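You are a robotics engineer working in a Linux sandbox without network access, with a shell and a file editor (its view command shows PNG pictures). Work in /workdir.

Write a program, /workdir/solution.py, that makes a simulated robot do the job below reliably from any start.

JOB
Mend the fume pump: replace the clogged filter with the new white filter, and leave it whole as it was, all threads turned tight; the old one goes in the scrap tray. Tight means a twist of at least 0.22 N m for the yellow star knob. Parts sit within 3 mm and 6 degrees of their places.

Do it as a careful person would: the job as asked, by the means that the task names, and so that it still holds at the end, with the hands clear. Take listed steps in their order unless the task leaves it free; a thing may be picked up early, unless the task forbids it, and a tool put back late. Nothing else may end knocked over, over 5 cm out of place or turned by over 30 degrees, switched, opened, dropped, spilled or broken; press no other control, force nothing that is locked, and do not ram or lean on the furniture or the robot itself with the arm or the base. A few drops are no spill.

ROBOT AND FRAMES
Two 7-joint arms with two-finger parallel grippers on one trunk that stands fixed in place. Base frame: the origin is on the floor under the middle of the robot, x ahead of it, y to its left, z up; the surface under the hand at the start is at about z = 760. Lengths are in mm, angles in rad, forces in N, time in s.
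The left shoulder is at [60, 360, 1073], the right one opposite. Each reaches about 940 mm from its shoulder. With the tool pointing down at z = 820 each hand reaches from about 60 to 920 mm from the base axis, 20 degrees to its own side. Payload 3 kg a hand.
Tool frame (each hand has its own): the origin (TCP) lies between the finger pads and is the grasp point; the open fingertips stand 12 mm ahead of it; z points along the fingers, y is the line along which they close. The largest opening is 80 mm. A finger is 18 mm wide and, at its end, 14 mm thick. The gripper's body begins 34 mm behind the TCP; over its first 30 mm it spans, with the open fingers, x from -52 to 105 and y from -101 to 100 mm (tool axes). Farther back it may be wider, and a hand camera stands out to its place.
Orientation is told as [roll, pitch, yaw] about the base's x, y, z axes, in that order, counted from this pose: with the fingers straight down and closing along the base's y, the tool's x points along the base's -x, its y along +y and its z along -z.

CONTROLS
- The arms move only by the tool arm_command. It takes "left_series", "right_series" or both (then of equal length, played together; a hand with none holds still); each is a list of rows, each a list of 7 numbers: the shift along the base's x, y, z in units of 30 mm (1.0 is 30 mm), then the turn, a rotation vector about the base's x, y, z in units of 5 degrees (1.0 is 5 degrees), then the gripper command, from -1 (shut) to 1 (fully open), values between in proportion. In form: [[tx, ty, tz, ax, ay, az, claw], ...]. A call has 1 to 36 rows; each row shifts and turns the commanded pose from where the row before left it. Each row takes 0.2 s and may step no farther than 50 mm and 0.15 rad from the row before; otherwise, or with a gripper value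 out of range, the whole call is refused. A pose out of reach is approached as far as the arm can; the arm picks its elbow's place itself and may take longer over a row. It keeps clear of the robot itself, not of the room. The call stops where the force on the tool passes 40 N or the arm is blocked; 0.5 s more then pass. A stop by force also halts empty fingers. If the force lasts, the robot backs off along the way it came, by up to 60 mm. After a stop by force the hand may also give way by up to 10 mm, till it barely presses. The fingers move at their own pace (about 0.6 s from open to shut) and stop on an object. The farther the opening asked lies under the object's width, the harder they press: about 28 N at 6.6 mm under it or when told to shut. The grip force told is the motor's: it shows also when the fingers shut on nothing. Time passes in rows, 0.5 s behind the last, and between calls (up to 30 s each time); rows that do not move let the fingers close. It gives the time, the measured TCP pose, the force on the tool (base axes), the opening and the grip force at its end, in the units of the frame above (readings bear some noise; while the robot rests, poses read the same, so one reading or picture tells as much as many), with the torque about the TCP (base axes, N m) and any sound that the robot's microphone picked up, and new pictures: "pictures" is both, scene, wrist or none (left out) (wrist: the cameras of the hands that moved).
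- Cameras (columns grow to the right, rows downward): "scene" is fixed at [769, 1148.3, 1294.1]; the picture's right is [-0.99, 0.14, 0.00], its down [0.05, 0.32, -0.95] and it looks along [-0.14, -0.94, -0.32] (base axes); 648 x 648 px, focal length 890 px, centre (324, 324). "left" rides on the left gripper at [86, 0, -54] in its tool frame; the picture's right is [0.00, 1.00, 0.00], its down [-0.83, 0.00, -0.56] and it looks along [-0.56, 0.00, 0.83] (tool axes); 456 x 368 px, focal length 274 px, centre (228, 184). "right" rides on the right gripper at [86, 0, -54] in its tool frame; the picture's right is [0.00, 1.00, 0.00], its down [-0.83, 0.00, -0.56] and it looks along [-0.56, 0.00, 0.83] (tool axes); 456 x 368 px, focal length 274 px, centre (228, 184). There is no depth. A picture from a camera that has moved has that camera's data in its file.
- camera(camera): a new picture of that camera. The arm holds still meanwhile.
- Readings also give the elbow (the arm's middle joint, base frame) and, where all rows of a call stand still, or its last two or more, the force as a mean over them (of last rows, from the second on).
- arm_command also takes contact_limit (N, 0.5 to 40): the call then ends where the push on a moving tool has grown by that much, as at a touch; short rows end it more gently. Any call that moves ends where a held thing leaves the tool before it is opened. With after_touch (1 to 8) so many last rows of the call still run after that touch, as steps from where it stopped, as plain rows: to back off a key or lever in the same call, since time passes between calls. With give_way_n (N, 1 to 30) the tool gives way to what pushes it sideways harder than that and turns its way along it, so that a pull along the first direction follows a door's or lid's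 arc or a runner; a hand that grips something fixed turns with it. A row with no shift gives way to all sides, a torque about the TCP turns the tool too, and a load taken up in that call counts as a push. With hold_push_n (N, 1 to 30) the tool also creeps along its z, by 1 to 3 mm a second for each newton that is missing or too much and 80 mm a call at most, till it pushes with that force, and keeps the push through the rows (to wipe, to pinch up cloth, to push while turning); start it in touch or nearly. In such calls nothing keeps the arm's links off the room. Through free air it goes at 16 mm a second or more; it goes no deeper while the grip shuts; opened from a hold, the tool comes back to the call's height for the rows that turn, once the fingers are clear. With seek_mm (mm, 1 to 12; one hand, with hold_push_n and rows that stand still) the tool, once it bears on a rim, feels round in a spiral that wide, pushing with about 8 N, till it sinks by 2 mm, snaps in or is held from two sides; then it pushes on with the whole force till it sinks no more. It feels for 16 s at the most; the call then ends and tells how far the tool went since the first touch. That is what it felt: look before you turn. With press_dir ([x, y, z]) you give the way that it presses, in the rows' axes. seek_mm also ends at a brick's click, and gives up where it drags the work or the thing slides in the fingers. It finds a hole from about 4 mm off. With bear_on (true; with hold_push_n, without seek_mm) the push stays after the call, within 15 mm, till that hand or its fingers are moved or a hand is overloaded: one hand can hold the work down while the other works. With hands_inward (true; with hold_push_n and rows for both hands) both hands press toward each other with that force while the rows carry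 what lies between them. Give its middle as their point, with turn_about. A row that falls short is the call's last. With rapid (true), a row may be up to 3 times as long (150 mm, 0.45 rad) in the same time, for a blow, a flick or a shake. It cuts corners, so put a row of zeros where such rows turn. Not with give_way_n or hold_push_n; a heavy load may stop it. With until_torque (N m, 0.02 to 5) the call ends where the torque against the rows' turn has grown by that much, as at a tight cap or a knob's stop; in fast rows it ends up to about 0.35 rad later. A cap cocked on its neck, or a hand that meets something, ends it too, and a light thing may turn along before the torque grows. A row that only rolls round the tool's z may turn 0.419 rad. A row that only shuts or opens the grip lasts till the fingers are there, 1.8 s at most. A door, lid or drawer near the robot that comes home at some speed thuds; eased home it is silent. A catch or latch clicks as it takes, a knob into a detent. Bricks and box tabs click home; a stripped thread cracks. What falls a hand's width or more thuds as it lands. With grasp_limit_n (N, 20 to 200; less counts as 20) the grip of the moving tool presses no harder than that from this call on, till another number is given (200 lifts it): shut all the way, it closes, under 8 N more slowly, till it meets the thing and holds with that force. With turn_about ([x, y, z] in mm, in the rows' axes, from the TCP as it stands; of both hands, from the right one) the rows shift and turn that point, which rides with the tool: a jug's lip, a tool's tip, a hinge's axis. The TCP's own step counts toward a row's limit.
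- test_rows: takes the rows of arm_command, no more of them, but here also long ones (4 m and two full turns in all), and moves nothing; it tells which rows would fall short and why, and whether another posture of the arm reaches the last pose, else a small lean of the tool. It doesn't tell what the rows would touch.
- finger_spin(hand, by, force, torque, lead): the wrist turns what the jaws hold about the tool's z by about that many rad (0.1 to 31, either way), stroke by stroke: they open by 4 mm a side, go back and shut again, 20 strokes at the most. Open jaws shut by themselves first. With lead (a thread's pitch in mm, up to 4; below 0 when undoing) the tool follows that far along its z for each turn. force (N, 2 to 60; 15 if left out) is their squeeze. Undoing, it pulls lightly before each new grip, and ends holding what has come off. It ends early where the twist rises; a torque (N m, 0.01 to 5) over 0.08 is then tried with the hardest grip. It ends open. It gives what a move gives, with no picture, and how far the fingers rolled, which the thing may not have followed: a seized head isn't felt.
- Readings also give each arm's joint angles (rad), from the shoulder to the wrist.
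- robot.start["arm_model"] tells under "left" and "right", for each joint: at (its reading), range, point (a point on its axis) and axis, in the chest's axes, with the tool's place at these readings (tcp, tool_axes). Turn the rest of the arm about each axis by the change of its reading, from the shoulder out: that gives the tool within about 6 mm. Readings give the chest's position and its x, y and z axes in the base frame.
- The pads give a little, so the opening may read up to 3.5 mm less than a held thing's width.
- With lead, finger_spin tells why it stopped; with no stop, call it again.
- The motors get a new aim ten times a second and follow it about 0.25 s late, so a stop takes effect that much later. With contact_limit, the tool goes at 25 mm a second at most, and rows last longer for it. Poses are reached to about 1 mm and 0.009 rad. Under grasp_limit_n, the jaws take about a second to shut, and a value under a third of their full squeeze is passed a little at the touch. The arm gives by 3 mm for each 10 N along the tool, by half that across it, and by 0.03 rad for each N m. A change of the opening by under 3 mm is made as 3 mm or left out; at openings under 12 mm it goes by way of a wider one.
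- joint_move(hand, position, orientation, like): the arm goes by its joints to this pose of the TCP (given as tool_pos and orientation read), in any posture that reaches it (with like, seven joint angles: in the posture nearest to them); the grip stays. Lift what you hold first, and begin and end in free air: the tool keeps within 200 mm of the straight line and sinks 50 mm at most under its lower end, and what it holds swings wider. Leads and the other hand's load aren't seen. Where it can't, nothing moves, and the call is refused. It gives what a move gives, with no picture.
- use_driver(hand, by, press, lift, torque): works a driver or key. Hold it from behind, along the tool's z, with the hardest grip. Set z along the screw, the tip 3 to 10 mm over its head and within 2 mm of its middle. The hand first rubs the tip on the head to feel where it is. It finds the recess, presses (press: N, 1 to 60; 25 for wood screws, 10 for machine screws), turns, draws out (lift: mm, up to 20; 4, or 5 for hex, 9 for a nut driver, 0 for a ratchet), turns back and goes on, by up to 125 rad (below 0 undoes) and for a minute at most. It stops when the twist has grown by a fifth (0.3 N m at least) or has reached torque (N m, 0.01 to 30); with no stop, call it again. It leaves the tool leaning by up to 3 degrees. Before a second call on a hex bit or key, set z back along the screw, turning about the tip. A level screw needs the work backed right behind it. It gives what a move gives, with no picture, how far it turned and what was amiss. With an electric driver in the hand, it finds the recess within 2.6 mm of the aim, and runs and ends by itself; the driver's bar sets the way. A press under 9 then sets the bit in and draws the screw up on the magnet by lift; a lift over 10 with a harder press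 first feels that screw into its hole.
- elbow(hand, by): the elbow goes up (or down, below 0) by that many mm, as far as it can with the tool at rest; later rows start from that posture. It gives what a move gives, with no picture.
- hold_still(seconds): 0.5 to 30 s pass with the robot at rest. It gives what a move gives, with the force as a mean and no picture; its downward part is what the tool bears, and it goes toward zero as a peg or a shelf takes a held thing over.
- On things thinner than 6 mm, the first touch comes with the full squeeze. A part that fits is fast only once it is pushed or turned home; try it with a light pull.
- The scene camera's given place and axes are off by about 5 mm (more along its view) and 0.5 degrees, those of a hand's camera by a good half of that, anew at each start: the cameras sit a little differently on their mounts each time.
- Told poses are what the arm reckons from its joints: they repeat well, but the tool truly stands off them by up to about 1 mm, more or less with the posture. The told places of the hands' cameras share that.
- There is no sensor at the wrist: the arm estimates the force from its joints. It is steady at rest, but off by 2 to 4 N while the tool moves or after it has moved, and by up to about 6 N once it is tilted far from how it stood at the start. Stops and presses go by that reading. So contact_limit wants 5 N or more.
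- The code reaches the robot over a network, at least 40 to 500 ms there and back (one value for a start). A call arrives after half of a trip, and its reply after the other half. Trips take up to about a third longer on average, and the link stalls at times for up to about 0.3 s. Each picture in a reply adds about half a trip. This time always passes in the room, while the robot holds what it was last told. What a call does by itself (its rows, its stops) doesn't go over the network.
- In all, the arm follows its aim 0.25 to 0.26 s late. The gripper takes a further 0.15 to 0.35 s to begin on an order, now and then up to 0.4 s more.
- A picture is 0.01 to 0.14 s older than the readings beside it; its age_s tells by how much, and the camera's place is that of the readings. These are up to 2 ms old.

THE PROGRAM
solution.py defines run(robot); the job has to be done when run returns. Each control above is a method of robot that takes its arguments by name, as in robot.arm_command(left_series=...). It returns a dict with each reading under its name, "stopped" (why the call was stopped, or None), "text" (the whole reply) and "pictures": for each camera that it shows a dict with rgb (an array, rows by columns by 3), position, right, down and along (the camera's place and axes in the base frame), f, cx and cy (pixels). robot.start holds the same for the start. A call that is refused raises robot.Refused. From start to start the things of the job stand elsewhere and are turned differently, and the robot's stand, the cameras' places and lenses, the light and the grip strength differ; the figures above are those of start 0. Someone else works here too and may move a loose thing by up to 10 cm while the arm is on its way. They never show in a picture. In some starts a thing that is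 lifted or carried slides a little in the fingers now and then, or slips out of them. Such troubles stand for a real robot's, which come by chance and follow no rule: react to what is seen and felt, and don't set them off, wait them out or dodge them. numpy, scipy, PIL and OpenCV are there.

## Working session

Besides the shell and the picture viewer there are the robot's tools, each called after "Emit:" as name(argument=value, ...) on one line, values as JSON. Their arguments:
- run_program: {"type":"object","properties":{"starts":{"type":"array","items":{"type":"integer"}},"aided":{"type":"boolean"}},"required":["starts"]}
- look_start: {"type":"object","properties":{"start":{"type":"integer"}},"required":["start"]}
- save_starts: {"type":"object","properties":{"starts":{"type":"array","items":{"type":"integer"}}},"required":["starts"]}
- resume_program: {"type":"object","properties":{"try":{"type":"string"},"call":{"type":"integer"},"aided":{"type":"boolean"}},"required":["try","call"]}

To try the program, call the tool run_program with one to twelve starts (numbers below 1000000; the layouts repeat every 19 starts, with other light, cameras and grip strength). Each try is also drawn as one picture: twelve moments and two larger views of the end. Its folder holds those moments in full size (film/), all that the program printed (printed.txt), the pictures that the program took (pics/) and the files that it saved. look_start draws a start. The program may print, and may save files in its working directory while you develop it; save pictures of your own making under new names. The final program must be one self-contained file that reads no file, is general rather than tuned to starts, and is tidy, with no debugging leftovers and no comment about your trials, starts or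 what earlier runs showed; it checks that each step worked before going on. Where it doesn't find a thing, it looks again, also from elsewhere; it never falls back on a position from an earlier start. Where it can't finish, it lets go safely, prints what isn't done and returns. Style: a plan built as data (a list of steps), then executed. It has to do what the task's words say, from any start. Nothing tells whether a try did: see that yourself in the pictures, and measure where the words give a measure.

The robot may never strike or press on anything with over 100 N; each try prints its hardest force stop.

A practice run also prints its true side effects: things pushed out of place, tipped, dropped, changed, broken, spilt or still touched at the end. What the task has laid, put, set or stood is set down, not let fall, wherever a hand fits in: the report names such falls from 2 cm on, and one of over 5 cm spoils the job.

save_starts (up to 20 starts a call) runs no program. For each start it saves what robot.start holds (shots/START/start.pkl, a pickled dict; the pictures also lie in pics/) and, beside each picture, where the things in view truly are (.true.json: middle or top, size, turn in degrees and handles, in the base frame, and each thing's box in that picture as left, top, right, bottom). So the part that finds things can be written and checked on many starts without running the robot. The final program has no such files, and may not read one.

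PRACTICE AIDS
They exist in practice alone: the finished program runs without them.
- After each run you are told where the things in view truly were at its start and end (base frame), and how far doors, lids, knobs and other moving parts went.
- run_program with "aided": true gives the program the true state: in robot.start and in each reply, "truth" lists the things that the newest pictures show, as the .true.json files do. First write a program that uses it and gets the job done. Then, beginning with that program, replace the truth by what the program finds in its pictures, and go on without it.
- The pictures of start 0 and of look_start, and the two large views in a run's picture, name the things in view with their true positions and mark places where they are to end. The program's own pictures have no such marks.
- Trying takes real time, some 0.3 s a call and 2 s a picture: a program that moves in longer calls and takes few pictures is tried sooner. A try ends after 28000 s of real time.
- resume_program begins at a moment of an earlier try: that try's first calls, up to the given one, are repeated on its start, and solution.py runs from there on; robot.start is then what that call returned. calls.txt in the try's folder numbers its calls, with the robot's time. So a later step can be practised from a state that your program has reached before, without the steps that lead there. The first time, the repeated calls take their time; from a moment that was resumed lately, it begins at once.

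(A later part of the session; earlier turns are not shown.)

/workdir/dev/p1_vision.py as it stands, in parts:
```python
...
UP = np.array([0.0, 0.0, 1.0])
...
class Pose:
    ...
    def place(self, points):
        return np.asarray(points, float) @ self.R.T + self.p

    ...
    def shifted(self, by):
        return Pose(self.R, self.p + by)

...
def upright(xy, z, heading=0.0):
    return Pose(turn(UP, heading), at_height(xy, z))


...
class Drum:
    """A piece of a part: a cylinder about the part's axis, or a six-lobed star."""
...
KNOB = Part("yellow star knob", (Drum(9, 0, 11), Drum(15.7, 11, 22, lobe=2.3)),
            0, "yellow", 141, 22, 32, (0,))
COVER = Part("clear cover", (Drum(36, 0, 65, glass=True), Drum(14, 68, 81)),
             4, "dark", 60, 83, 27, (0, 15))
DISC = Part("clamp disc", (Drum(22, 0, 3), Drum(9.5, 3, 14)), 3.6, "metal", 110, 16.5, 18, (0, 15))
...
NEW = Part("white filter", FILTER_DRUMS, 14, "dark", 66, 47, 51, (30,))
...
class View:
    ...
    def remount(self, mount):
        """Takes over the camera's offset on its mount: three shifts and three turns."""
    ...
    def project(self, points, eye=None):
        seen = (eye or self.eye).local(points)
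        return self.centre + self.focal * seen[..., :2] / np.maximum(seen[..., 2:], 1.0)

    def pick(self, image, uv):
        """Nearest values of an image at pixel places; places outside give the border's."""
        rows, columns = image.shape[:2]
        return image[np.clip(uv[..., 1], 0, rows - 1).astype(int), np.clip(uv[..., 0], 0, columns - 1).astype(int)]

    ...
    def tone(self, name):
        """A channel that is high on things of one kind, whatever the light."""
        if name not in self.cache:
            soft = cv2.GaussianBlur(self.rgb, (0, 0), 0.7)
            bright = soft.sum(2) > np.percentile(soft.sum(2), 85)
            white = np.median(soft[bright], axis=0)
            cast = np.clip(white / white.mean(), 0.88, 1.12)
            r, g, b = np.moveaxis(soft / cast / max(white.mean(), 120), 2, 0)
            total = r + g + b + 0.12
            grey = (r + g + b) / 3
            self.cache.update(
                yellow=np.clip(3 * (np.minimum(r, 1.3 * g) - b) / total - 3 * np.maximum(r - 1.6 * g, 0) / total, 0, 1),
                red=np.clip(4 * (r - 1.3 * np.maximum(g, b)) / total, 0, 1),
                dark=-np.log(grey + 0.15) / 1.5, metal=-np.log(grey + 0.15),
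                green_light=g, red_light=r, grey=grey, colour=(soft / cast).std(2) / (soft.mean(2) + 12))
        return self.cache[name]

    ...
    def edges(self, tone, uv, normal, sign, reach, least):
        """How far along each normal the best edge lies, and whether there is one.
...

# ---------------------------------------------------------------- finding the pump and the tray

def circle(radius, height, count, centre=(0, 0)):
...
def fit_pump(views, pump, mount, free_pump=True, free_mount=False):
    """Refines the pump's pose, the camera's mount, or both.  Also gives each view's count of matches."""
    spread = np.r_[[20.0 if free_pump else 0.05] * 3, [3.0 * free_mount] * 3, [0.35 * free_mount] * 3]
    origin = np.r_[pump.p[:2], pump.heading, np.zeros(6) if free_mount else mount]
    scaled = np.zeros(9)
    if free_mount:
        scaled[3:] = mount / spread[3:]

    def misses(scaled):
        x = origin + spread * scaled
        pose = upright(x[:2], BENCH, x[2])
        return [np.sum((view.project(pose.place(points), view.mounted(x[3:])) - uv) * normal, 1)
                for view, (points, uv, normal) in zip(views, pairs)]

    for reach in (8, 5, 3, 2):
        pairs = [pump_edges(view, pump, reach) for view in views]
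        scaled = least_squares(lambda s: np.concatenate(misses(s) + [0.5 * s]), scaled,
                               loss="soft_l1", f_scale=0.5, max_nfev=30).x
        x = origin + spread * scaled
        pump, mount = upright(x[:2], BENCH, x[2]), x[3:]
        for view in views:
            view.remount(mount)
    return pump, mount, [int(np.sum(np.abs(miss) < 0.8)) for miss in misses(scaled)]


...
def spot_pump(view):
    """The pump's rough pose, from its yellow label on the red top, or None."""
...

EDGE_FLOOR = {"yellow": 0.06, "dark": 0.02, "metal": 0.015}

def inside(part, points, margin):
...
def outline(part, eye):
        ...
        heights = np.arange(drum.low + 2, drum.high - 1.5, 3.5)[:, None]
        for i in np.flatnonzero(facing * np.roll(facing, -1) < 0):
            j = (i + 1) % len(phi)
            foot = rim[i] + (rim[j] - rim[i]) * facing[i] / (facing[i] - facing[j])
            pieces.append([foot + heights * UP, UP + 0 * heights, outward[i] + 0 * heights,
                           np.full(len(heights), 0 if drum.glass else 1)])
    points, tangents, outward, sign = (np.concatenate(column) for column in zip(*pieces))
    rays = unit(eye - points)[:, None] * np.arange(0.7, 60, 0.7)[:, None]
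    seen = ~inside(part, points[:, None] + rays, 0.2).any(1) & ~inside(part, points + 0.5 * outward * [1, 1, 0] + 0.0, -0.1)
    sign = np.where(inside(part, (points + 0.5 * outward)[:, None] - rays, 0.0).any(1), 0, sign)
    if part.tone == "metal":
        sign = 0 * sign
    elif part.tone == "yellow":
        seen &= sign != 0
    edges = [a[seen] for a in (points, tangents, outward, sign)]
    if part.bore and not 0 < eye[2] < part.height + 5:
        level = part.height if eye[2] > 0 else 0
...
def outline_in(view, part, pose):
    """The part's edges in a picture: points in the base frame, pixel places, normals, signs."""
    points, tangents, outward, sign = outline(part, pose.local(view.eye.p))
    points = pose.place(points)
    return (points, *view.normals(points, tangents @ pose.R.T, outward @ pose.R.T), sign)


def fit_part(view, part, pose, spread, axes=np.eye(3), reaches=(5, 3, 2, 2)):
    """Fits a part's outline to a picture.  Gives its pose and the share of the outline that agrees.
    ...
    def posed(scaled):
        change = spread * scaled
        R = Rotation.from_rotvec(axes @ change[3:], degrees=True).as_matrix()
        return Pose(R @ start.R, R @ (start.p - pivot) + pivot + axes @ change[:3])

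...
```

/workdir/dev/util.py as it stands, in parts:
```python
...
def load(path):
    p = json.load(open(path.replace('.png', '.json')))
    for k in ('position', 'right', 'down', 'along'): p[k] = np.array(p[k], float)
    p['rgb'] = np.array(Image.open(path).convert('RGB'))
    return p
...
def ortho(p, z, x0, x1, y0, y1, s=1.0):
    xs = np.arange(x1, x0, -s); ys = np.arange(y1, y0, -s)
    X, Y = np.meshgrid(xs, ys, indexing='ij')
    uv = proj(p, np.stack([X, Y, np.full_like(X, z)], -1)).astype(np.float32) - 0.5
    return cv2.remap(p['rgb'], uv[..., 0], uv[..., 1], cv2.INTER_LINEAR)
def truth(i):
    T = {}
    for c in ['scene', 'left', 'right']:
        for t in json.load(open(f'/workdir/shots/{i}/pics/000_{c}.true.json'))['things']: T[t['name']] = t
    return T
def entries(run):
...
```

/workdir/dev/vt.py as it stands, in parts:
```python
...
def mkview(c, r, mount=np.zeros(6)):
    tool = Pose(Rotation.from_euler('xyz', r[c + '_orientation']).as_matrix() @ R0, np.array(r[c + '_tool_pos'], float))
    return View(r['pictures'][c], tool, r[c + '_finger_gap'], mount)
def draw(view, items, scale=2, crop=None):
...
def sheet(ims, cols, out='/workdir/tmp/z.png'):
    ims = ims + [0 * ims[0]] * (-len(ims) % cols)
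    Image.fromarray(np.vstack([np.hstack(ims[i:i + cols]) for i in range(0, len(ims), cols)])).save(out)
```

```bash
cd /workdir/dev && cat > t4.py <<'E'
from vt import *
from util import truth
import pickle
np.set_printoptions(suppress=True,precision=2,linewidth=200)
M={}
for run in ['005_start1','005_start5','005_start9','005_start10','005_start12','005_start14']:
    E=entries(run); 
    k=np.array(E[4][2]['yellow star knob']['centre'])[:2]
    c,r,T=E[3]; v=mkview(c,r); p0=spot_pump(v)
    t=time.time()
    p1,m,n=fit_pump([v],p0,np.zeros(6)); print(run,'spot',p0.p[:2]-k,'one',p1.p[:2]-k,round(p1.heading,2),n,round(time.time()-t,2))
    for idx in ((3,4,5,6),(3,4,5),(4,5),(3,4)):
        vs=[mkview(*E[i][:2]) for i in idx]
        p,m=p1,np.zeros(6); t=time.time()
        for j in range(2,len(vs)+1):
            for v in vs: v.remount(m)
            p,m,n=fit_pump(vs[:j],p,m,free_mount=True)
        print('    ',idx,p.p[:2]-k,round(p.heading,2),m,n,round(time.time()-t,2))
        if len(idx)==4: M[run]=m
pickle.dump(M,open('../tmp/mounts.pkl','wb'))
E
python3 t4.py
```

```text
005_start1 spot [-1.3  3.2] one [3.4  3.21] -0.02 [100] 0.02
     (3, 4, 5, 6) [-0.22  0.49] 0.37 [ 0.38 -3.   -1.74 -0.13 -0.34 -0.49] [101, 94, 61, 43] 0.27
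     (3, 4, 5) [-0.15  0.59] 0.25 [ 0.47 -1.7  -2.04  0.1  -0.38 -0.36] [100, 94, 60] 0.17
     (4, 5) [-0.05  0.47] 0.09 [ 0.56 -2.33 -2.01 -0.03 -0.45 -0.25] [94, 61] 0.11
     (3, 4) [0.34 0.75] 0.16 [-0.15 -0.46 -1.62  0.27 -0.3  -0.24] [101, 94] 0.09
005_start5 spot [-0.2  1.1] one [3.94 0.96] -0.11 [95] 0.02
     (3, 4, 5, 6) [ 1.86 -0.4 ] -0.24 [-1.47 -3.63  4.5  -0.22  0.23  0.08] [104, 83, 69, 32] 0.28
     (3, 4, 5) [ 1.91 -0.22] -0.04 [-2.37 -5.91  6.22 -0.63  0.42 -0.11] [101, 108, 63] 0.21
     (4, 5) [ 1.64 -0.36] -0.2 [ 0.52 -2.03  5.7   0.22 -0.18 -0.12] [111, 68] 0.11
     (3, 4) [-1.36  2.73] -0.25 [ 1.46 -3.81  6.71  0.12  0.47  0.2 ] [106, 111] 0.1
005_start9 spot [0.7 2.9] one [-3.51  0.93] -0.45 [104] 0.02
     (3, 4, 5, 6) [0.16 0.35] 0.61 [-2.79 -1.52  2.62 -0.81  0.11 -0.84] [104, 112, 57, 28] 0.24
     (3, 4, 5) [0.62 0.81] 0.5 [-4.34 -0.79  3.07 -0.74  0.38 -0.74] [104, 113, 67] 0.16
     (4, 5) [0.71 0.29] -0.28 [-2.3   1.55  2.89 -0.23 -0.22 -0.08] [112, 67] 0.09
     (3, 4) [-5.26  1.01] 0.02 [ 0.43 -2.72  0.16 -0.25 -0.05 -0.28] [105, 112] 0.08
005_start10 spot [ 2.7 -1.2] one [ 0.81 -0.12] -0.42 [118] 0.02
     (3, 4, 5, 6) [-0.02  0.34] 0.44 [-0.82 -2.4   0.85 -0.28  0.06 -0.79] [117, 113, 59, 36] 0.24
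     (3, 4, 5) [0.5 0.2] 0.63 [-1.06 -2.43  0.16 -0.34  0.02 -0.95] [117, 114, 65] 0.15
     (4, 5) [ 0.7  -0.41] -0.24 [ 0.38 -1.92  0.11 -0.23 -0.48 -0.24] [114, 66] 0.09
     (3, 4) [-2.45  1.81] 0.1 [ 0.86 -3.47 -0.16 -0.15  0.1  -0.39] [118, 114] 0.08
005_start12 spot [ 2.8 -0.5] one [-1.25 -1.14] 0.31 [100] 0.03
     (3, 4, 5, 6) [ 0.14 -0.06] -0.06 [ 0.72 -1.01 -2.83 -0.31 -0.01 -0.07] [105, 112, 66, 38] 0.33
     (3, 4, 5) [ 0.41 -0.19] 0.06 [ 0.6  -1.5  -3.1  -0.42 -0.03 -0.18] [106, 112, 66] 0.22
     (4, 5) [ 0.32 -0.25] -0.04 [ 1.27 -0.5  -3.18 -0.2  -0.17 -0.14] [111, 66] 0.11
     (3, 4) [0.48 1.61] 0.11 [ 1.54 -0.04 -2.18 -0.22  0.11 -0.08] [104, 112] 0.11
005_start14 spot [-5.5  1. ] one [-1.51  1.87] -0.01 [118] 0.04
     (3, 4, 5, 6) [ 0.05 -0.35] -0.22 [ 1.46  0.56  3.53 -0.04 -0.4   0.17] [121, 112, 61, 41] 0.35
     (3, 4, 5) [-0.24 -0.09] -0.54 [ 1.25  2.62  4.16  0.4  -0.33  0.53] [121, 111, 69] 0.23
     (4, 5) [-0.32  0.27] -0.02 [-0.75  0.72  4.35 -0.01  0.21  0.15] [112, 67] 0.12
     (3, 4) [0.96 0.02] -0.02 [ 0.74  2.31  3.9   0.09 -0.26  0.02] [121, 112] 0.12
```

```bash
cd /workdir/dev && cat > t5.py <<'E'
from vt import *
np.set_printoptions(suppress=True,precision=2,linewidth=200)
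E=entries('004_start3')
mount=np.array([-2.52,-1.39,-5.37,-0.19,-0.09,0.04])
def tpose(part,T):
    t=T[part.name]; c=np.array(t['centre'],float)
    return upright(c[:2],c[2]-part.height/2,t['yaw'])
if __name__=='__main__':
    ims=[]
    for part,idx in ((KNOB,(1,5,66)),(COVER,(8,12,57)),(DISC,(18,22,48)),(NEW,(39,43,46))):
        for i in idx:
            c,r,T=E[i]; v=mkview(c,r,mount); print(i,c,T[part.name])
            p=tpose(part,T)
            ims.append(draw(v,[(part,p)],2,(v.project(p.place(part.height*0.6*UP)),140)))
    sheet(ims,4)
E
python3 t5.py | cut -c1-330
```

```text
1 right {'name': 'yellow star knob', 'centre': [585.0, 19.0, 950.0], 'size': [36.0, 32.0, 22.0], 'yaw': 2.0, 'tilt': 1, 'foot_top_z': [938.0, 961.0]}
5 right {'name': 'yellow star knob', 'centre': [600.0, -380.0, 771.0], 'size': [36.0, 32.0, 22.0], 'yaw': 109.0, 'tilt': 0, 'foot_top_z': [760.0, 782.0]}
66 right {'name': 'yellow star knob', 'centre': [600.0, -380.0, 771.0], 'size': [36.0, 32.0, 22.0], 'yaw': 109.0, 'tilt': 0, 'foot_top_z': [760.0, 782.0]}
8 right {'name': 'clear cover', 'centre': [585.0, 20.0, 861.0], 'size': [72.0, 72.0, 81.0], 'yaw': -90.0, 'tilt': 0, 'foot_top_z': [820.0, 901.0]}
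12 right {'name': 'clear cover', 'centre': [620.0, -191.0, 857.0], 'size': [72.0, 72.0, 81.0], 'yaw': -110.0, 'tilt': 0, 'foot_top_z': [816.0, 897.0]}
57 right {'name': 'clear cover', 'centre': [621.0, -190.0, 800.0], 'size': [72.0, 72.0, 81.0], 'yaw': -110.0, 'tilt': 0, 'foot_top_z': [760.0, 841.0]}
18 right {'name': 'clamp disc', 'centre': [585.0, 20.0, 877.0], 'size': [44.0, 44.0, 14.0], 'yaw': -90.0, 'tilt': 0, 'foot_top_z': [870.0, 884.0]}
22 right {'name': 'clamp disc', 'centre': [519.0, -250.0, 936.0], 'size': [44.0, 44.0, 14.0], 'yaw': -111.0, 'tilt': 0, 'foot_top_z': [929.0, 943.0]}
48 right {'name': 'clamp disc', 'centre': [520.0, -250.0, 767.0], 'size': [44.0, 44.0, 14.0], 'yaw': -111.0, 'tilt': 0, 'foot_top_z': [760.0, 774.0]}
39 right {'name': 'white filter', 'centre': [489.0, -95.0, 782.0], 'size': [52.0, 52.0, 44.0], 'yaw': 102.0, 'tilt': 0, 'foot_top_z': [760.0, 804.0]}
43 right {'name': 'white filter', 'centre': [585.0, 21.0, 950.0], 'size': [52.0, 52.0, 44.0], 'yaw': 102.0, 'tilt': 0, 'foot_top_z': [928.0, 972.0]}
46 right {'name': 'white filter', 'centre': [585.0, 20.0, 848.0], 'size': [52.0, 52.0, 44.0], 'yaw': 101.0, 'tilt': 0, 'foot_top_z': [826.0, 870.0]}
```

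View /workdir/tmp/z.png

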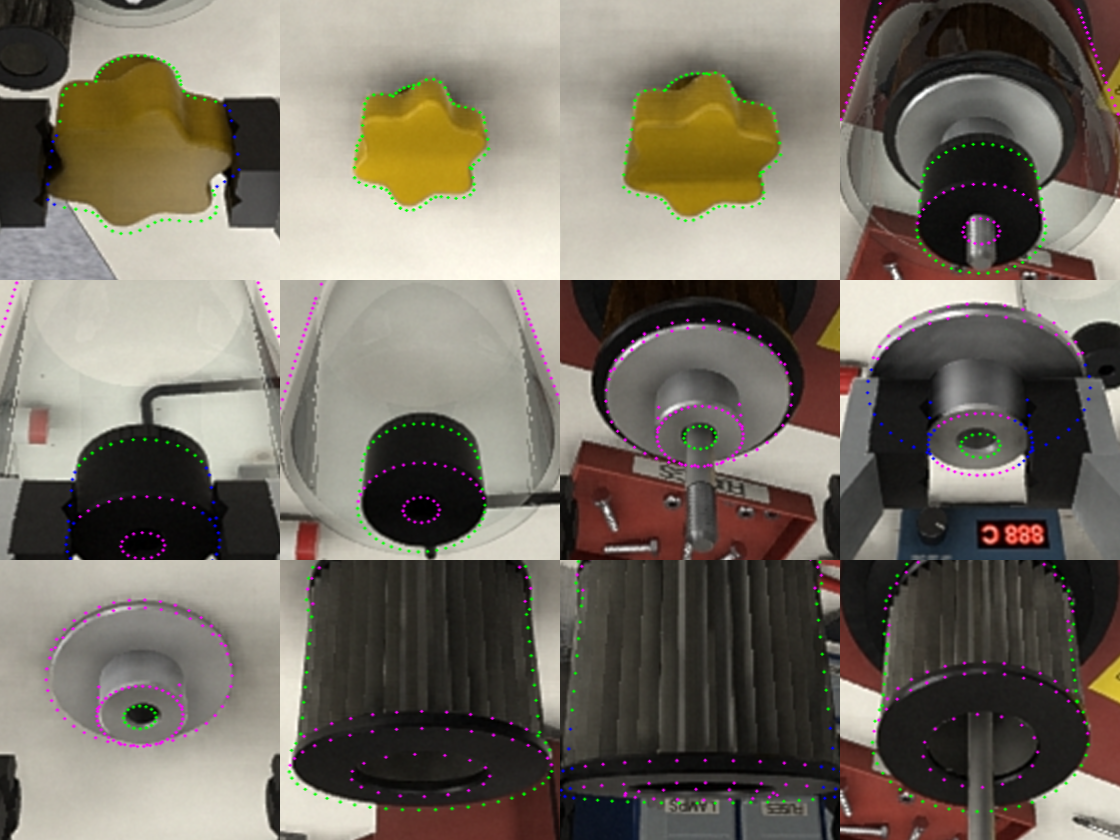

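```bash
cd /workdir/dev && cat > t6.py <<'E'
from t5 import *
import dataclasses, sys
from scipy.optimize import minimize
def mk(name,x):
    if name=='knob': return dataclasses.replace(KNOB,drums=(Drum(x[0],0,x[1]),Drum(x[2],x[1],x[3],lobe=x[4])))
    if name=='cover': return dataclasses.replace(COVER,drums=(Drum(x[0],0,x[1],glass=True),Drum(x[2],x[3],x[4])),bore=x[5])
    if name=='disc': return dataclasses.replace(DISC,drums=(Drum(x[0],0,x[1]),Drum(x[2],x[1],x[3])),bore=x[4])
    if name=='filter': return dataclasses.replace(NEW,drums=(Drum(x[0],0,x[1]),Drum(x[2],x[1],x[3]-x[1]),Drum(x[0],x[3]-x[1],x[3])),bore=x[4])
cfg={'knob':(KNOB,[9,11,15.5,22,2.3],[(5,6,65,66,67)],(0,1,2,3,68,69,70)),
 'cover':(COVER,[34.5,65,14,66,80.5,4],[(7,8,9,64),(15,16,56,57,58)],(10,11,12,13,59,60,61)),
 'disc':(DISC,[22,3,9,14,3.6],[(17,18,19,55),(25,26,27,47,48,49)],(20,21,22,50,51,52)),
 'filter':(NEW,[26,4,24.5,44,14],[(38,39,40),(46,)],(41,42,43,44))}
name=sys.argv[1]; base,x0,groups,held=cfg[name]
views={i:mkview(*E[i][:2],mount) for g in groups+[held] for i in g}
truep={i:tpose(base,E[i][2]) for i in views}
if name=='cover':
    for i in truep: truep[i]=truep[i].shifted([0,0,0.4])
def cost(x,show=False):
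    part=mk(name,x); tot=[]
    for i,v in views.items():
        sp=(3,3,0.1,0.1,0.1,5*(name=='knob')) if i not in held else (2,2,0.5,0.7,0.7,5*(name=='knob'))
        p,a=fit_part(v,part,truep[i],sp,reaches=(5,3,2))
        _,uv,n,s=outline_in(v,part,p); off,f=v.edges(part.tone,uv,n,s,3,EDGE_FLOOR[part.tone]); sh=v.pick(v.clear,uv)>0
        e=np.where(f,np.minimum(off**2,2.25),2.25)[sh]
        tot.append(e.mean())
        if show: print(i,'held' if i in held else '',(p.place(part.height/2*UP)-truep[i].place(base.height/2*UP)),round(p.tilt,1),round(a,2),round(e.mean(),2),f[sh].mean().round(2))
    return np.mean(tot)
x=np.array(x0,float); best=cost(x)
for step in (1,0.5,0.5,0.25):
    for k in range(len(x)):
        for s in (step,-step):
            while True:
                y=x.copy(); y[k]+=s; c=cost(y)
                if c<best-1e-4: x,best=y,c
                else: break
print(name,x,best); cost(x,True)
E
export OMP_NUM_THREADS=1; (python3 t6.py knob; python3 t6.py cover) > ../tmp/a.txt 2>&1 & (python3 t6.py disc; python3 t6.py filter) > ../tmp/b.txt 2>&1; wait; cat ../tmp/a.txt ../tmp/b.txt
```

```text
knob [ 8.25 11.25 15.5  21.    2.05] 0.28687977313738683
5  [-0.54 -0.23 -0.52] 0.0 0.94 0.21 1.0
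6  [-0.16  0.08 -0.51] 0.0 0.99 0.29 1.0
65  [ 0.26  0.3  -0.51] 0.0 0.99 0.27 1.0
66  [-0.28  0.01 -0.52] 0.0 0.94 0.21 1.0
67  [-0.62 -0.11 -0.61] 0.0 0.96 0.24 1.0
0 held [-0.39  0.57  0.  ] 1.0 0.96 0.28 1.0
1 held [-0.51  0.3  -1.09] 1.1 0.98 0.11 1.0
2 held [-0.53 -0.34 -0.46] 2.4 0.82 0.51 0.95
3 held [-0.26  0.   -0.97] 0.7 1.0 0.11 1.0
68 held [ 0.22 -0.08 -1.47] 0.2 0.96 0.18 1.0
69 held [-0.22  0.68 -0.49] 0.7 0.82 0.53 0.93
70 held [-1.29 -0.47 -0.31] 0.9 0.86 0.51 1.0
cover [35.5  65.   13.5  66.75 80.5   3.75] 0.6568435328824009
7  [-0.35 -0.42 -0.27] 0.1 0.84 0.66 0.98
8  [ 0.03 -0.2  -1.03] 0.0 0.82 0.67 0.95
9  [ 0.08  0.09 -1.63] 0.0 0.79 0.7 0.93
64  [-1.85  0.1  -0.32] 0.3 0.75 0.75 0.98
15  [-0.13  0.44 -0.3 ] 1.9 0.7 0.84 0.95
16  [ 0.1   0.53 -0.25] 1.8 0.86 0.57 1.0
56  [-0.78  0.62 -0.26] 0.0 0.87 0.54 0.97
57  [-0.48  0.58 -0.92] 0.1 0.78 0.88 0.86
58  [ 0.25  0.55 -1.06] 0.0 0.78 0.8 0.89
10 held [ 0.3   0.23 -1.23] 0.6 0.89 0.46 0.99
11 held [ 0.29  0.86 -1.85] 0.5 0.88 0.46 0.94
12 held [ 1.15  0.41 -2.15] 0.5 0.8 0.66 0.85
13 held [ 0.49 -0.22 -2.47] 0.5 0.77 0.72 0.81
59 held [ 0.34 -0.21 -1.95] 1.0 0.77 0.79 0.81
60 held [-0.33 -0.19 -1.48] 0.7 0.88 0.51 0.94
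61 held [ 0.74  0.4  -1.72] 0.4 0.87 0.5 0.93
disc [21.25  3.25  9.25 14.    3.85] 0.5513876639221686
17  [-0.66 -0.3   0.02] 0.0 0.73 0.91 0.96
18  [-0.53 -0.36  0.01] 0.0 0.74 0.81 0.98
19  [-1.06 -0.35  0.01] 0.0 0.71 0.78 0.95
55  [-0.86 -0.27  0.01] 0.0 0.82 0.67 0.98
25  [-1.03  0.14  0.01] 0.0 0.8 0.6 1.0
26  [-0.53  0.63 -0.01] 0.0 0.92 0.41 0.99
27  [-0.85  1.21 -0.  ] 0.0 0.87 0.43 0.99
47  [-0.41  0.54 -0.01] 0.0 0.96 0.32 0.97
48  [-0.67  0.9   0.01] 0.0 0.8 0.57 1.0
49  [-1.    0.38 -0.06] 0.0 0.75 0.66 0.98
20 held [-1.42 -0.46  0.15] 0.1 0.77 0.57 0.96
21 held [-0.14 -0.43 -0.63] 0.5 0.77 0.42 1.0
22 held [-0.2  -0.59 -0.99] 0.3 0.71 0.48 1.0
50 held [-0.72  0.22 -0.54] 0.5 0.81 0.35 1.0
51 held [ 0.19  0.13 -0.68] 0.5 0.71 0.53 1.0
52 held [-0.38  0.02 -0.19] 0.5 0.82 0.32 1.0
filter [25.    4.   25.   43.75 13.  ] 0.786653042157966
38  [-0.18 -0.16 -0.12] 0.0 0.37 0.2 1.0
39  [-0.91 -0.4  -0.17] 0.1 0.76 0.88 0.94
40  [-0.96 -0.84 -0.09] 1.6 0.61 0.94 0.91
46  [-1.08 -0.02 -0.11] 0.4 0.64 0.87 0.92
41 held [-1.04 -0.6  -0.04] 1.2 0.77 0.75 0.96
42 held [-1.2  -0.48 -0.46] 3.2 0.7 0.91 0.9
43 held [-1.73 -1.15 -0.13] 0.8 0.7 0.84 0.9
44 held [-0.97 -0.25 -0.19] 0.8 0.67 0.9 0.91
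```

```bash
cd /workdir/dev && python3 - <<'E'
s=open('p1_vision.py').read()
s=s.replace('''# ---------------------------------------------------------------- finding the pump and the tray
''','''def settle(misses, unknowns):
    """Least squares in which far misses (pixels) count little and each unknown is held near 0 +- 1."""
    def residuals(x):
        miss = misses(x)
        return np.r_[np.sign(miss) * np.sqrt(0.5 * np.log1p((miss / 0.6) ** 2)), x]

    return least_squares(residuals, unknowns, max_nfev=20).x


# ---------------------------------------------------------------- finding the pump and the tray
''')
s=s.replace('''        scaled = least_squares(lambda s: np.concatenate(misses(s) + [0.5 * s]), scaled,
                               loss="soft_l1", f_scale=0.5, max_nfev=30).x
''','''        scaled = settle(lambda s: np.concatenate(misses(s)), scaled)
''')
s=s.replace('''        scaled = least_squares(
            lambda s: np.r_[weight * np.sum((view.project(posed(s).place(local)) - goal) * normal, 1), s],
            scaled, loss="soft_l1", f_scale=0.6, max_nfev=15).x
''','''        scaled = settle(lambda s: weight * np.sum((view.project(posed(s).place(local)) - goal) * normal, 1), scaled)
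''')
s=s.replace('dark=-np.log(grey + 0.15) / 1.5, metal=-np.log(grey + 0.15),','dark=-np.sqrt(grey + 0.05), metal=-grey,')
s=s.replace('EDGE_FLOOR = {"yellow": 0.06, "dark": 0.02, "metal": 0.015}','EDGE_FLOOR = {"yellow": 0.06, "dark": 0.01, "metal": 0.01}')
s=s.replace(" & ~inside(part, points + 0.5 * outward * [1, 1, 0] + 0.0, -0.1)"," & ~inside(part, points + [0.5, 0.5, 0] * outward, -0.1)")
open('p1_vision.py','w').write(s)
s=open('t6.py').read()
s=s.replace("(3,3,0.1,0.1,0.1,5*","(3,3,0,0,0,5*").replace("(2,2,0.5,0.7,0.7,5*","(2,2,0.7,0.7,0.7,5*")
open('t6.py','w').write(s)
E
export OMP_NUM_THREADS=1; (python3 t6.py knob; python3 t6.py cover) > ../tmp/a.txt 2>&1 & (python3 t6.py disc; python3 t6.py filter) > ../tmp/b.txt 2>&1; wait; cat ../tmp/a.txt ../tmp/b.txt; python3 t4.py | grep -v "(4, 5)\|(3, 4)"
```

```text
knob [ 8.   11.   15.   21.25  2.3 ] 0.35351340682787985
5  [-0.49 -0.3  -0.38] 0.0 0.95 0.28 1.0
6  [-0.22  0.14 -0.38] 0.0 1.0 0.2 1.0
65  [ 0.22  0.31 -0.38] 0.0 0.95 0.25 1.0
66  [-0.32  0.01 -0.38] 0.0 0.97 0.24 1.0
67  [-0.87 -0.15 -0.38] 0.0 0.87 0.33 0.99
0 held [-0.22  1.16  0.54] 0.4 0.85 0.4 1.0
1 held [-0.25  1.2  -0.36] 0.4 0.95 0.27 1.0
2 held [-0.99 -0.07 -0.03] 0.8 0.74 0.7 0.91
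3 held [-1.11  0.01 -0.26] 0.1 0.98 0.2 1.0
68 held [-0.62 -0.02 -0.79] 0.4 0.93 0.29 1.0
69 held [-0.69  0.83 -0.14] 0.5 0.79 0.53 0.93
70 held [-1.65 -0.74  0.13] 0.3 0.79 0.56 1.0
cover [35.   65.   13.25 66.75 80.5   4.  ] 0.5990805981911902
7  [-0.24 -0.53 -0.25] 0.0 0.76 0.68 1.0
8  [-0.74 -0.54 -0.25] 0.0 0.82 0.71 0.94
9  [-1.41 -0.48 -0.25] 0.0 0.69 0.91 0.93
64  [-1.77  0.08 -0.25] 0.0 0.74 0.78 0.98
15  [-1.09  0.45 -0.25] 0.0 0.76 0.71 0.91
16  [-1.29  0.53 -0.25] 0.0 0.9 0.55 0.96
56  [-1.03  0.63 -0.25] 0.0 0.9 0.5 1.0
57  [-0.97  0.58 -0.25] 0.0 0.82 0.57 0.95
58  [-0.79  0.53 -0.25] 0.0 0.8 0.65 0.93
10 held [-0.69 -0.15 -0.44] 0.6 0.89 0.45 0.99
11 held [-0.75  0.47 -0.9 ] 0.3 0.89 0.42 0.96
12 held [ 0.08  0.4  -1.23] 0.4 0.84 0.49 0.97
13 held [-0.72 -0.26 -1.45] 0.4 0.77 0.66 0.88
59 held [-0.79 -0.27 -0.96] 0.8 0.82 0.58 0.93
60 held [-1.32 -0.23 -0.68] 0.5 0.9 0.39 0.97
61 held [-0.33  0.02 -0.82] 0.3 0.84 0.54 0.95
disc [21.5   3.    9.25 13.5   3.85] 0.5181696867297882
17  [-0.24 -0.16 -0.25] 0.0 0.76 0.8 0.96
18  [-0.16 -0.21 -0.25] 0.0 0.72 0.82 0.97
19  [-0.5  -0.16 -0.25] 0.0 0.68 0.87 0.93
55  [-0.62 -0.14 -0.25] 0.0 0.82 0.62 0.99
25  [-0.78  0.14 -0.25] 0.0 0.86 0.55 1.0
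26  [-0.14  0.65 -0.25] 0.0 0.92 0.41 0.99
27  [-0.5   1.12 -0.25] 0.0 0.93 0.33 1.0
47  [-0.26  0.54 -0.25] 0.0 0.98 0.23 1.0
48  [-0.29  0.79 -0.25] 0.0 0.82 0.66 0.99
49  [-0.5   0.32 -0.25] 0.0 0.7 0.73 0.97
20 held [-1.08 -0.29  0.1 ] 0.0 0.8 0.52 0.93
21 held [-0.08 -0.44 -0.44] 0.3 0.83 0.31 1.0
22 held [-0.63 -0.54 -0.39] 0.1 0.77 0.37 1.0
50 held [-0.64  0.13 -0.33] 0.2 0.83 0.34 1.0
51 held [ 0.02  0.05 -0.28] 0.3 0.74 0.42 0.99
52 held [-0.49  0.02  0.13] 0.3 0.84 0.31 1.0
filter [25.5   4.   25.   43.25 13.  ] 0.756341943754349
38  [-0.39 -0.26 -0.38] 0.0 0.49 0.11 1.0
39  [-0.44 -0.04 -0.38] 0.0 0.78 0.83 0.9
40  [-0.29 -0.41 -0.38] 0.0 0.67 0.91 0.84
46  [-0.86  0.06 -0.38] 0.0 0.69 0.83 0.92
41 held [-0.32 -0.15 -0.37] 0.4 0.76 0.72 0.9
42 held [-0.35  0.07 -0.68] 1.2 0.65 0.95 0.85
43 held [-0.79 -0.3  -0.63] 0.3 0.69 0.91 0.89
44 held [-0.21  0.36 -0.56] 0.5 0.73 0.78 0.88
005_start1 spot [-1.3  3.2] one [3.39 3.21] -0.01 [100] 0.05
     (3, 4, 5, 6) [-0.21  0.45] 0.28 [ 0.35 -2.53 -1.66 -0.03 -0.35 -0.39] [101, 94, 60, 43] 0.42
     (3, 4, 5) [-0.14  0.61] 0.23 [ 0.31 -1.6  -1.95  0.12 -0.36 -0.33] [100, 94, 60] 0.26
005_start5 spot [-0.2  1.1] one [3.89 0.98] -0.15 [95] 0.07
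     (3, 4, 5, 6) [ 1.89 -0.43] -0.3 [-1.45 -3.24  4.33 -0.15  0.22  0.16] [104, 81, 69, 34] 0.55
     (3, 4, 5) [ 1.93 -0.19] -0.17 [-2.2  -4.38  5.55 -0.36  0.38  0.04] [104, 96, 67] 0.3
005_start9 spot [0.7 2.9] one [-3.51  0.94] -0.47 [104] 0.04
     (3, 4, 5, 6) [-5.24  0.19] -0.14 [-0.55 -2.68 -0.13 -0.19 -0.02 -0.12] [105, 112, 2, 12] 0.55
     (3, 4, 5) [-4.95  2.05] 0.02 [ 0.22 -1.28  1.03 -0.07  0.14 -0.18] [104, 110, 12] 0.31
005_start10 spot [ 2.7 -1.2] one [ 0.81 -0.13] -0.42 [118] 0.04
     (3, 4, 5, 6) [0.19 0.18] 0.35 [-1.69 -2.71  1.15 -0.33  0.17 -0.6 ] [117, 113, 61, 32] 0.44
     (3, 4, 5) [0.53 0.19] 0.48 [-1.62 -2.27  0.35 -0.31  0.11 -0.77] [117, 114, 64] 0.27
005_start12 spot [ 2.8 -0.5] one [-1.21 -1.14] 0.35 [100] 0.05
     (3, 4, 5, 6) [ 0.15 -0.07] -0.08 [ 0.59 -0.91 -2.81 -0.29  0.01 -0.03] [105, 111, 66, 38] 0.41
     (3, 4, 5) [ 0.41 -0.17] 0.02 [ 0.46 -1.2  -3.09 -0.37 -0.   -0.11] [106, 112, 66] 0.25
005_start14 spot [-5.5  1. ] one [-1.52  1.85] 0.0 [119] 0.03
     (3, 4, 5, 6) [ 0.01 -0.26] -0.12 [ 1.64  0.58  3.34 -0.06 -0.41  0.05] [121, 112, 57, 39] 0.31
     (3, 4, 5) [-0.24 -0.03] -0.3 [ 1.38  1.82  4.05  0.22 -0.32  0.28] [121, 112, 65] 0.27
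```

```bash
cd /workdir/dev && cat > t7.py <<'E'
from util import *
from vt import sheet
for i in range(19):
    T=truth(i); k=T['yellow star knob']['centre']; f=T['white filter']
    print(i,k[:2],np.array(f['centre'][:2])-k[:2],f['tilt'],end=' | ')
p=load('/workdir/shots/0/pics/000_scene.png'); q=load('/workdir/shots/0/pics/000_right.png')
a=ortho(q,760,300,1000,-900,300,2.0); b=ortho(p,760,300,1000,-900,300,2.0)
sheet([a,b],2)
print(truth(0)['yellow star knob']['centre'], sorted((t['name'],t.get('centre'),t.get('size')) for t in truth(0).values() if 'centre' in t))
E
python3 t7.py
```

```text
0 [735.0, 20.0] [ -54. -176.] 0 | 1 [635.0, 20.0] [ -71. -126.] 0 | 2 [735.0, -30.0] [  48. -155.] 0 | 3 [585.0, 20.0] [ -96. -115.] 0 | 4 [735.0, 20.0] [ -78. -151.] 0 | 5 [735.0, 20.0] [  82. -183.] 0 | 6 [735.0, 20.0] [  -6. -125.] 0 | 7 [635.0, 20.0] [  23. -271.] 0 | 8 [685.0, 20.0] [  48. -210.] 0 | 9 [785.0, 20.0] [  -1. -122.] 0 | 10 [785.0, -80.0] [ -93. -177.] 0 | 11 [635.0, -80.0] [   6. -136.] 0 | 12 [735.0, -80.0] [  39. -150.] 0 | 13 [735.0, 20.0] [  63. -183.] 0 | 14 [685.0, -30.0] [ -53. -112.] 0 | 15 [735.0, -80.0] [ -41. -130.] 0 | 16 [635.0, -30.0] [  23. -165.] 0 | 17 [685.0, 20.0] [  47. -131.] 0 | 18 [735.0, 20.0] [ -78. -237.] 0 | [735.0, 20.0, 912.0] [('clamp disc', [735.0, 20.0, 877.0], [44.0, 44.0, 14.0]), ('clear cover', [735.0, 20.0, 861.0], [72.0, 72.0, 81.0]), ('clogged filter', [735.0, 20.0, 848.0], [52.0, 52.0, 44.0]), ('fume pump', [735.0, 57.0, 836.0], [184.0, 104.0, 151.0]), ('hex key', [865.0, -140.0, 762.0], [95.0, 36.0, 5.0]), ('marker pen', [865.0, -300.0, 769.0], [135.0, 20.0, 18.0]), ('pasted lamp board', [930.0, -280.0, 762.0], [50.0, 36.0, 4.0]), ('white filter', [681.0, -156.0, 782.0], [52.0, 52.0, 44.0]), ('yellow star knob', [735.0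, 20.0, 912.0], [36.0, 32.0, 22.0])]
```

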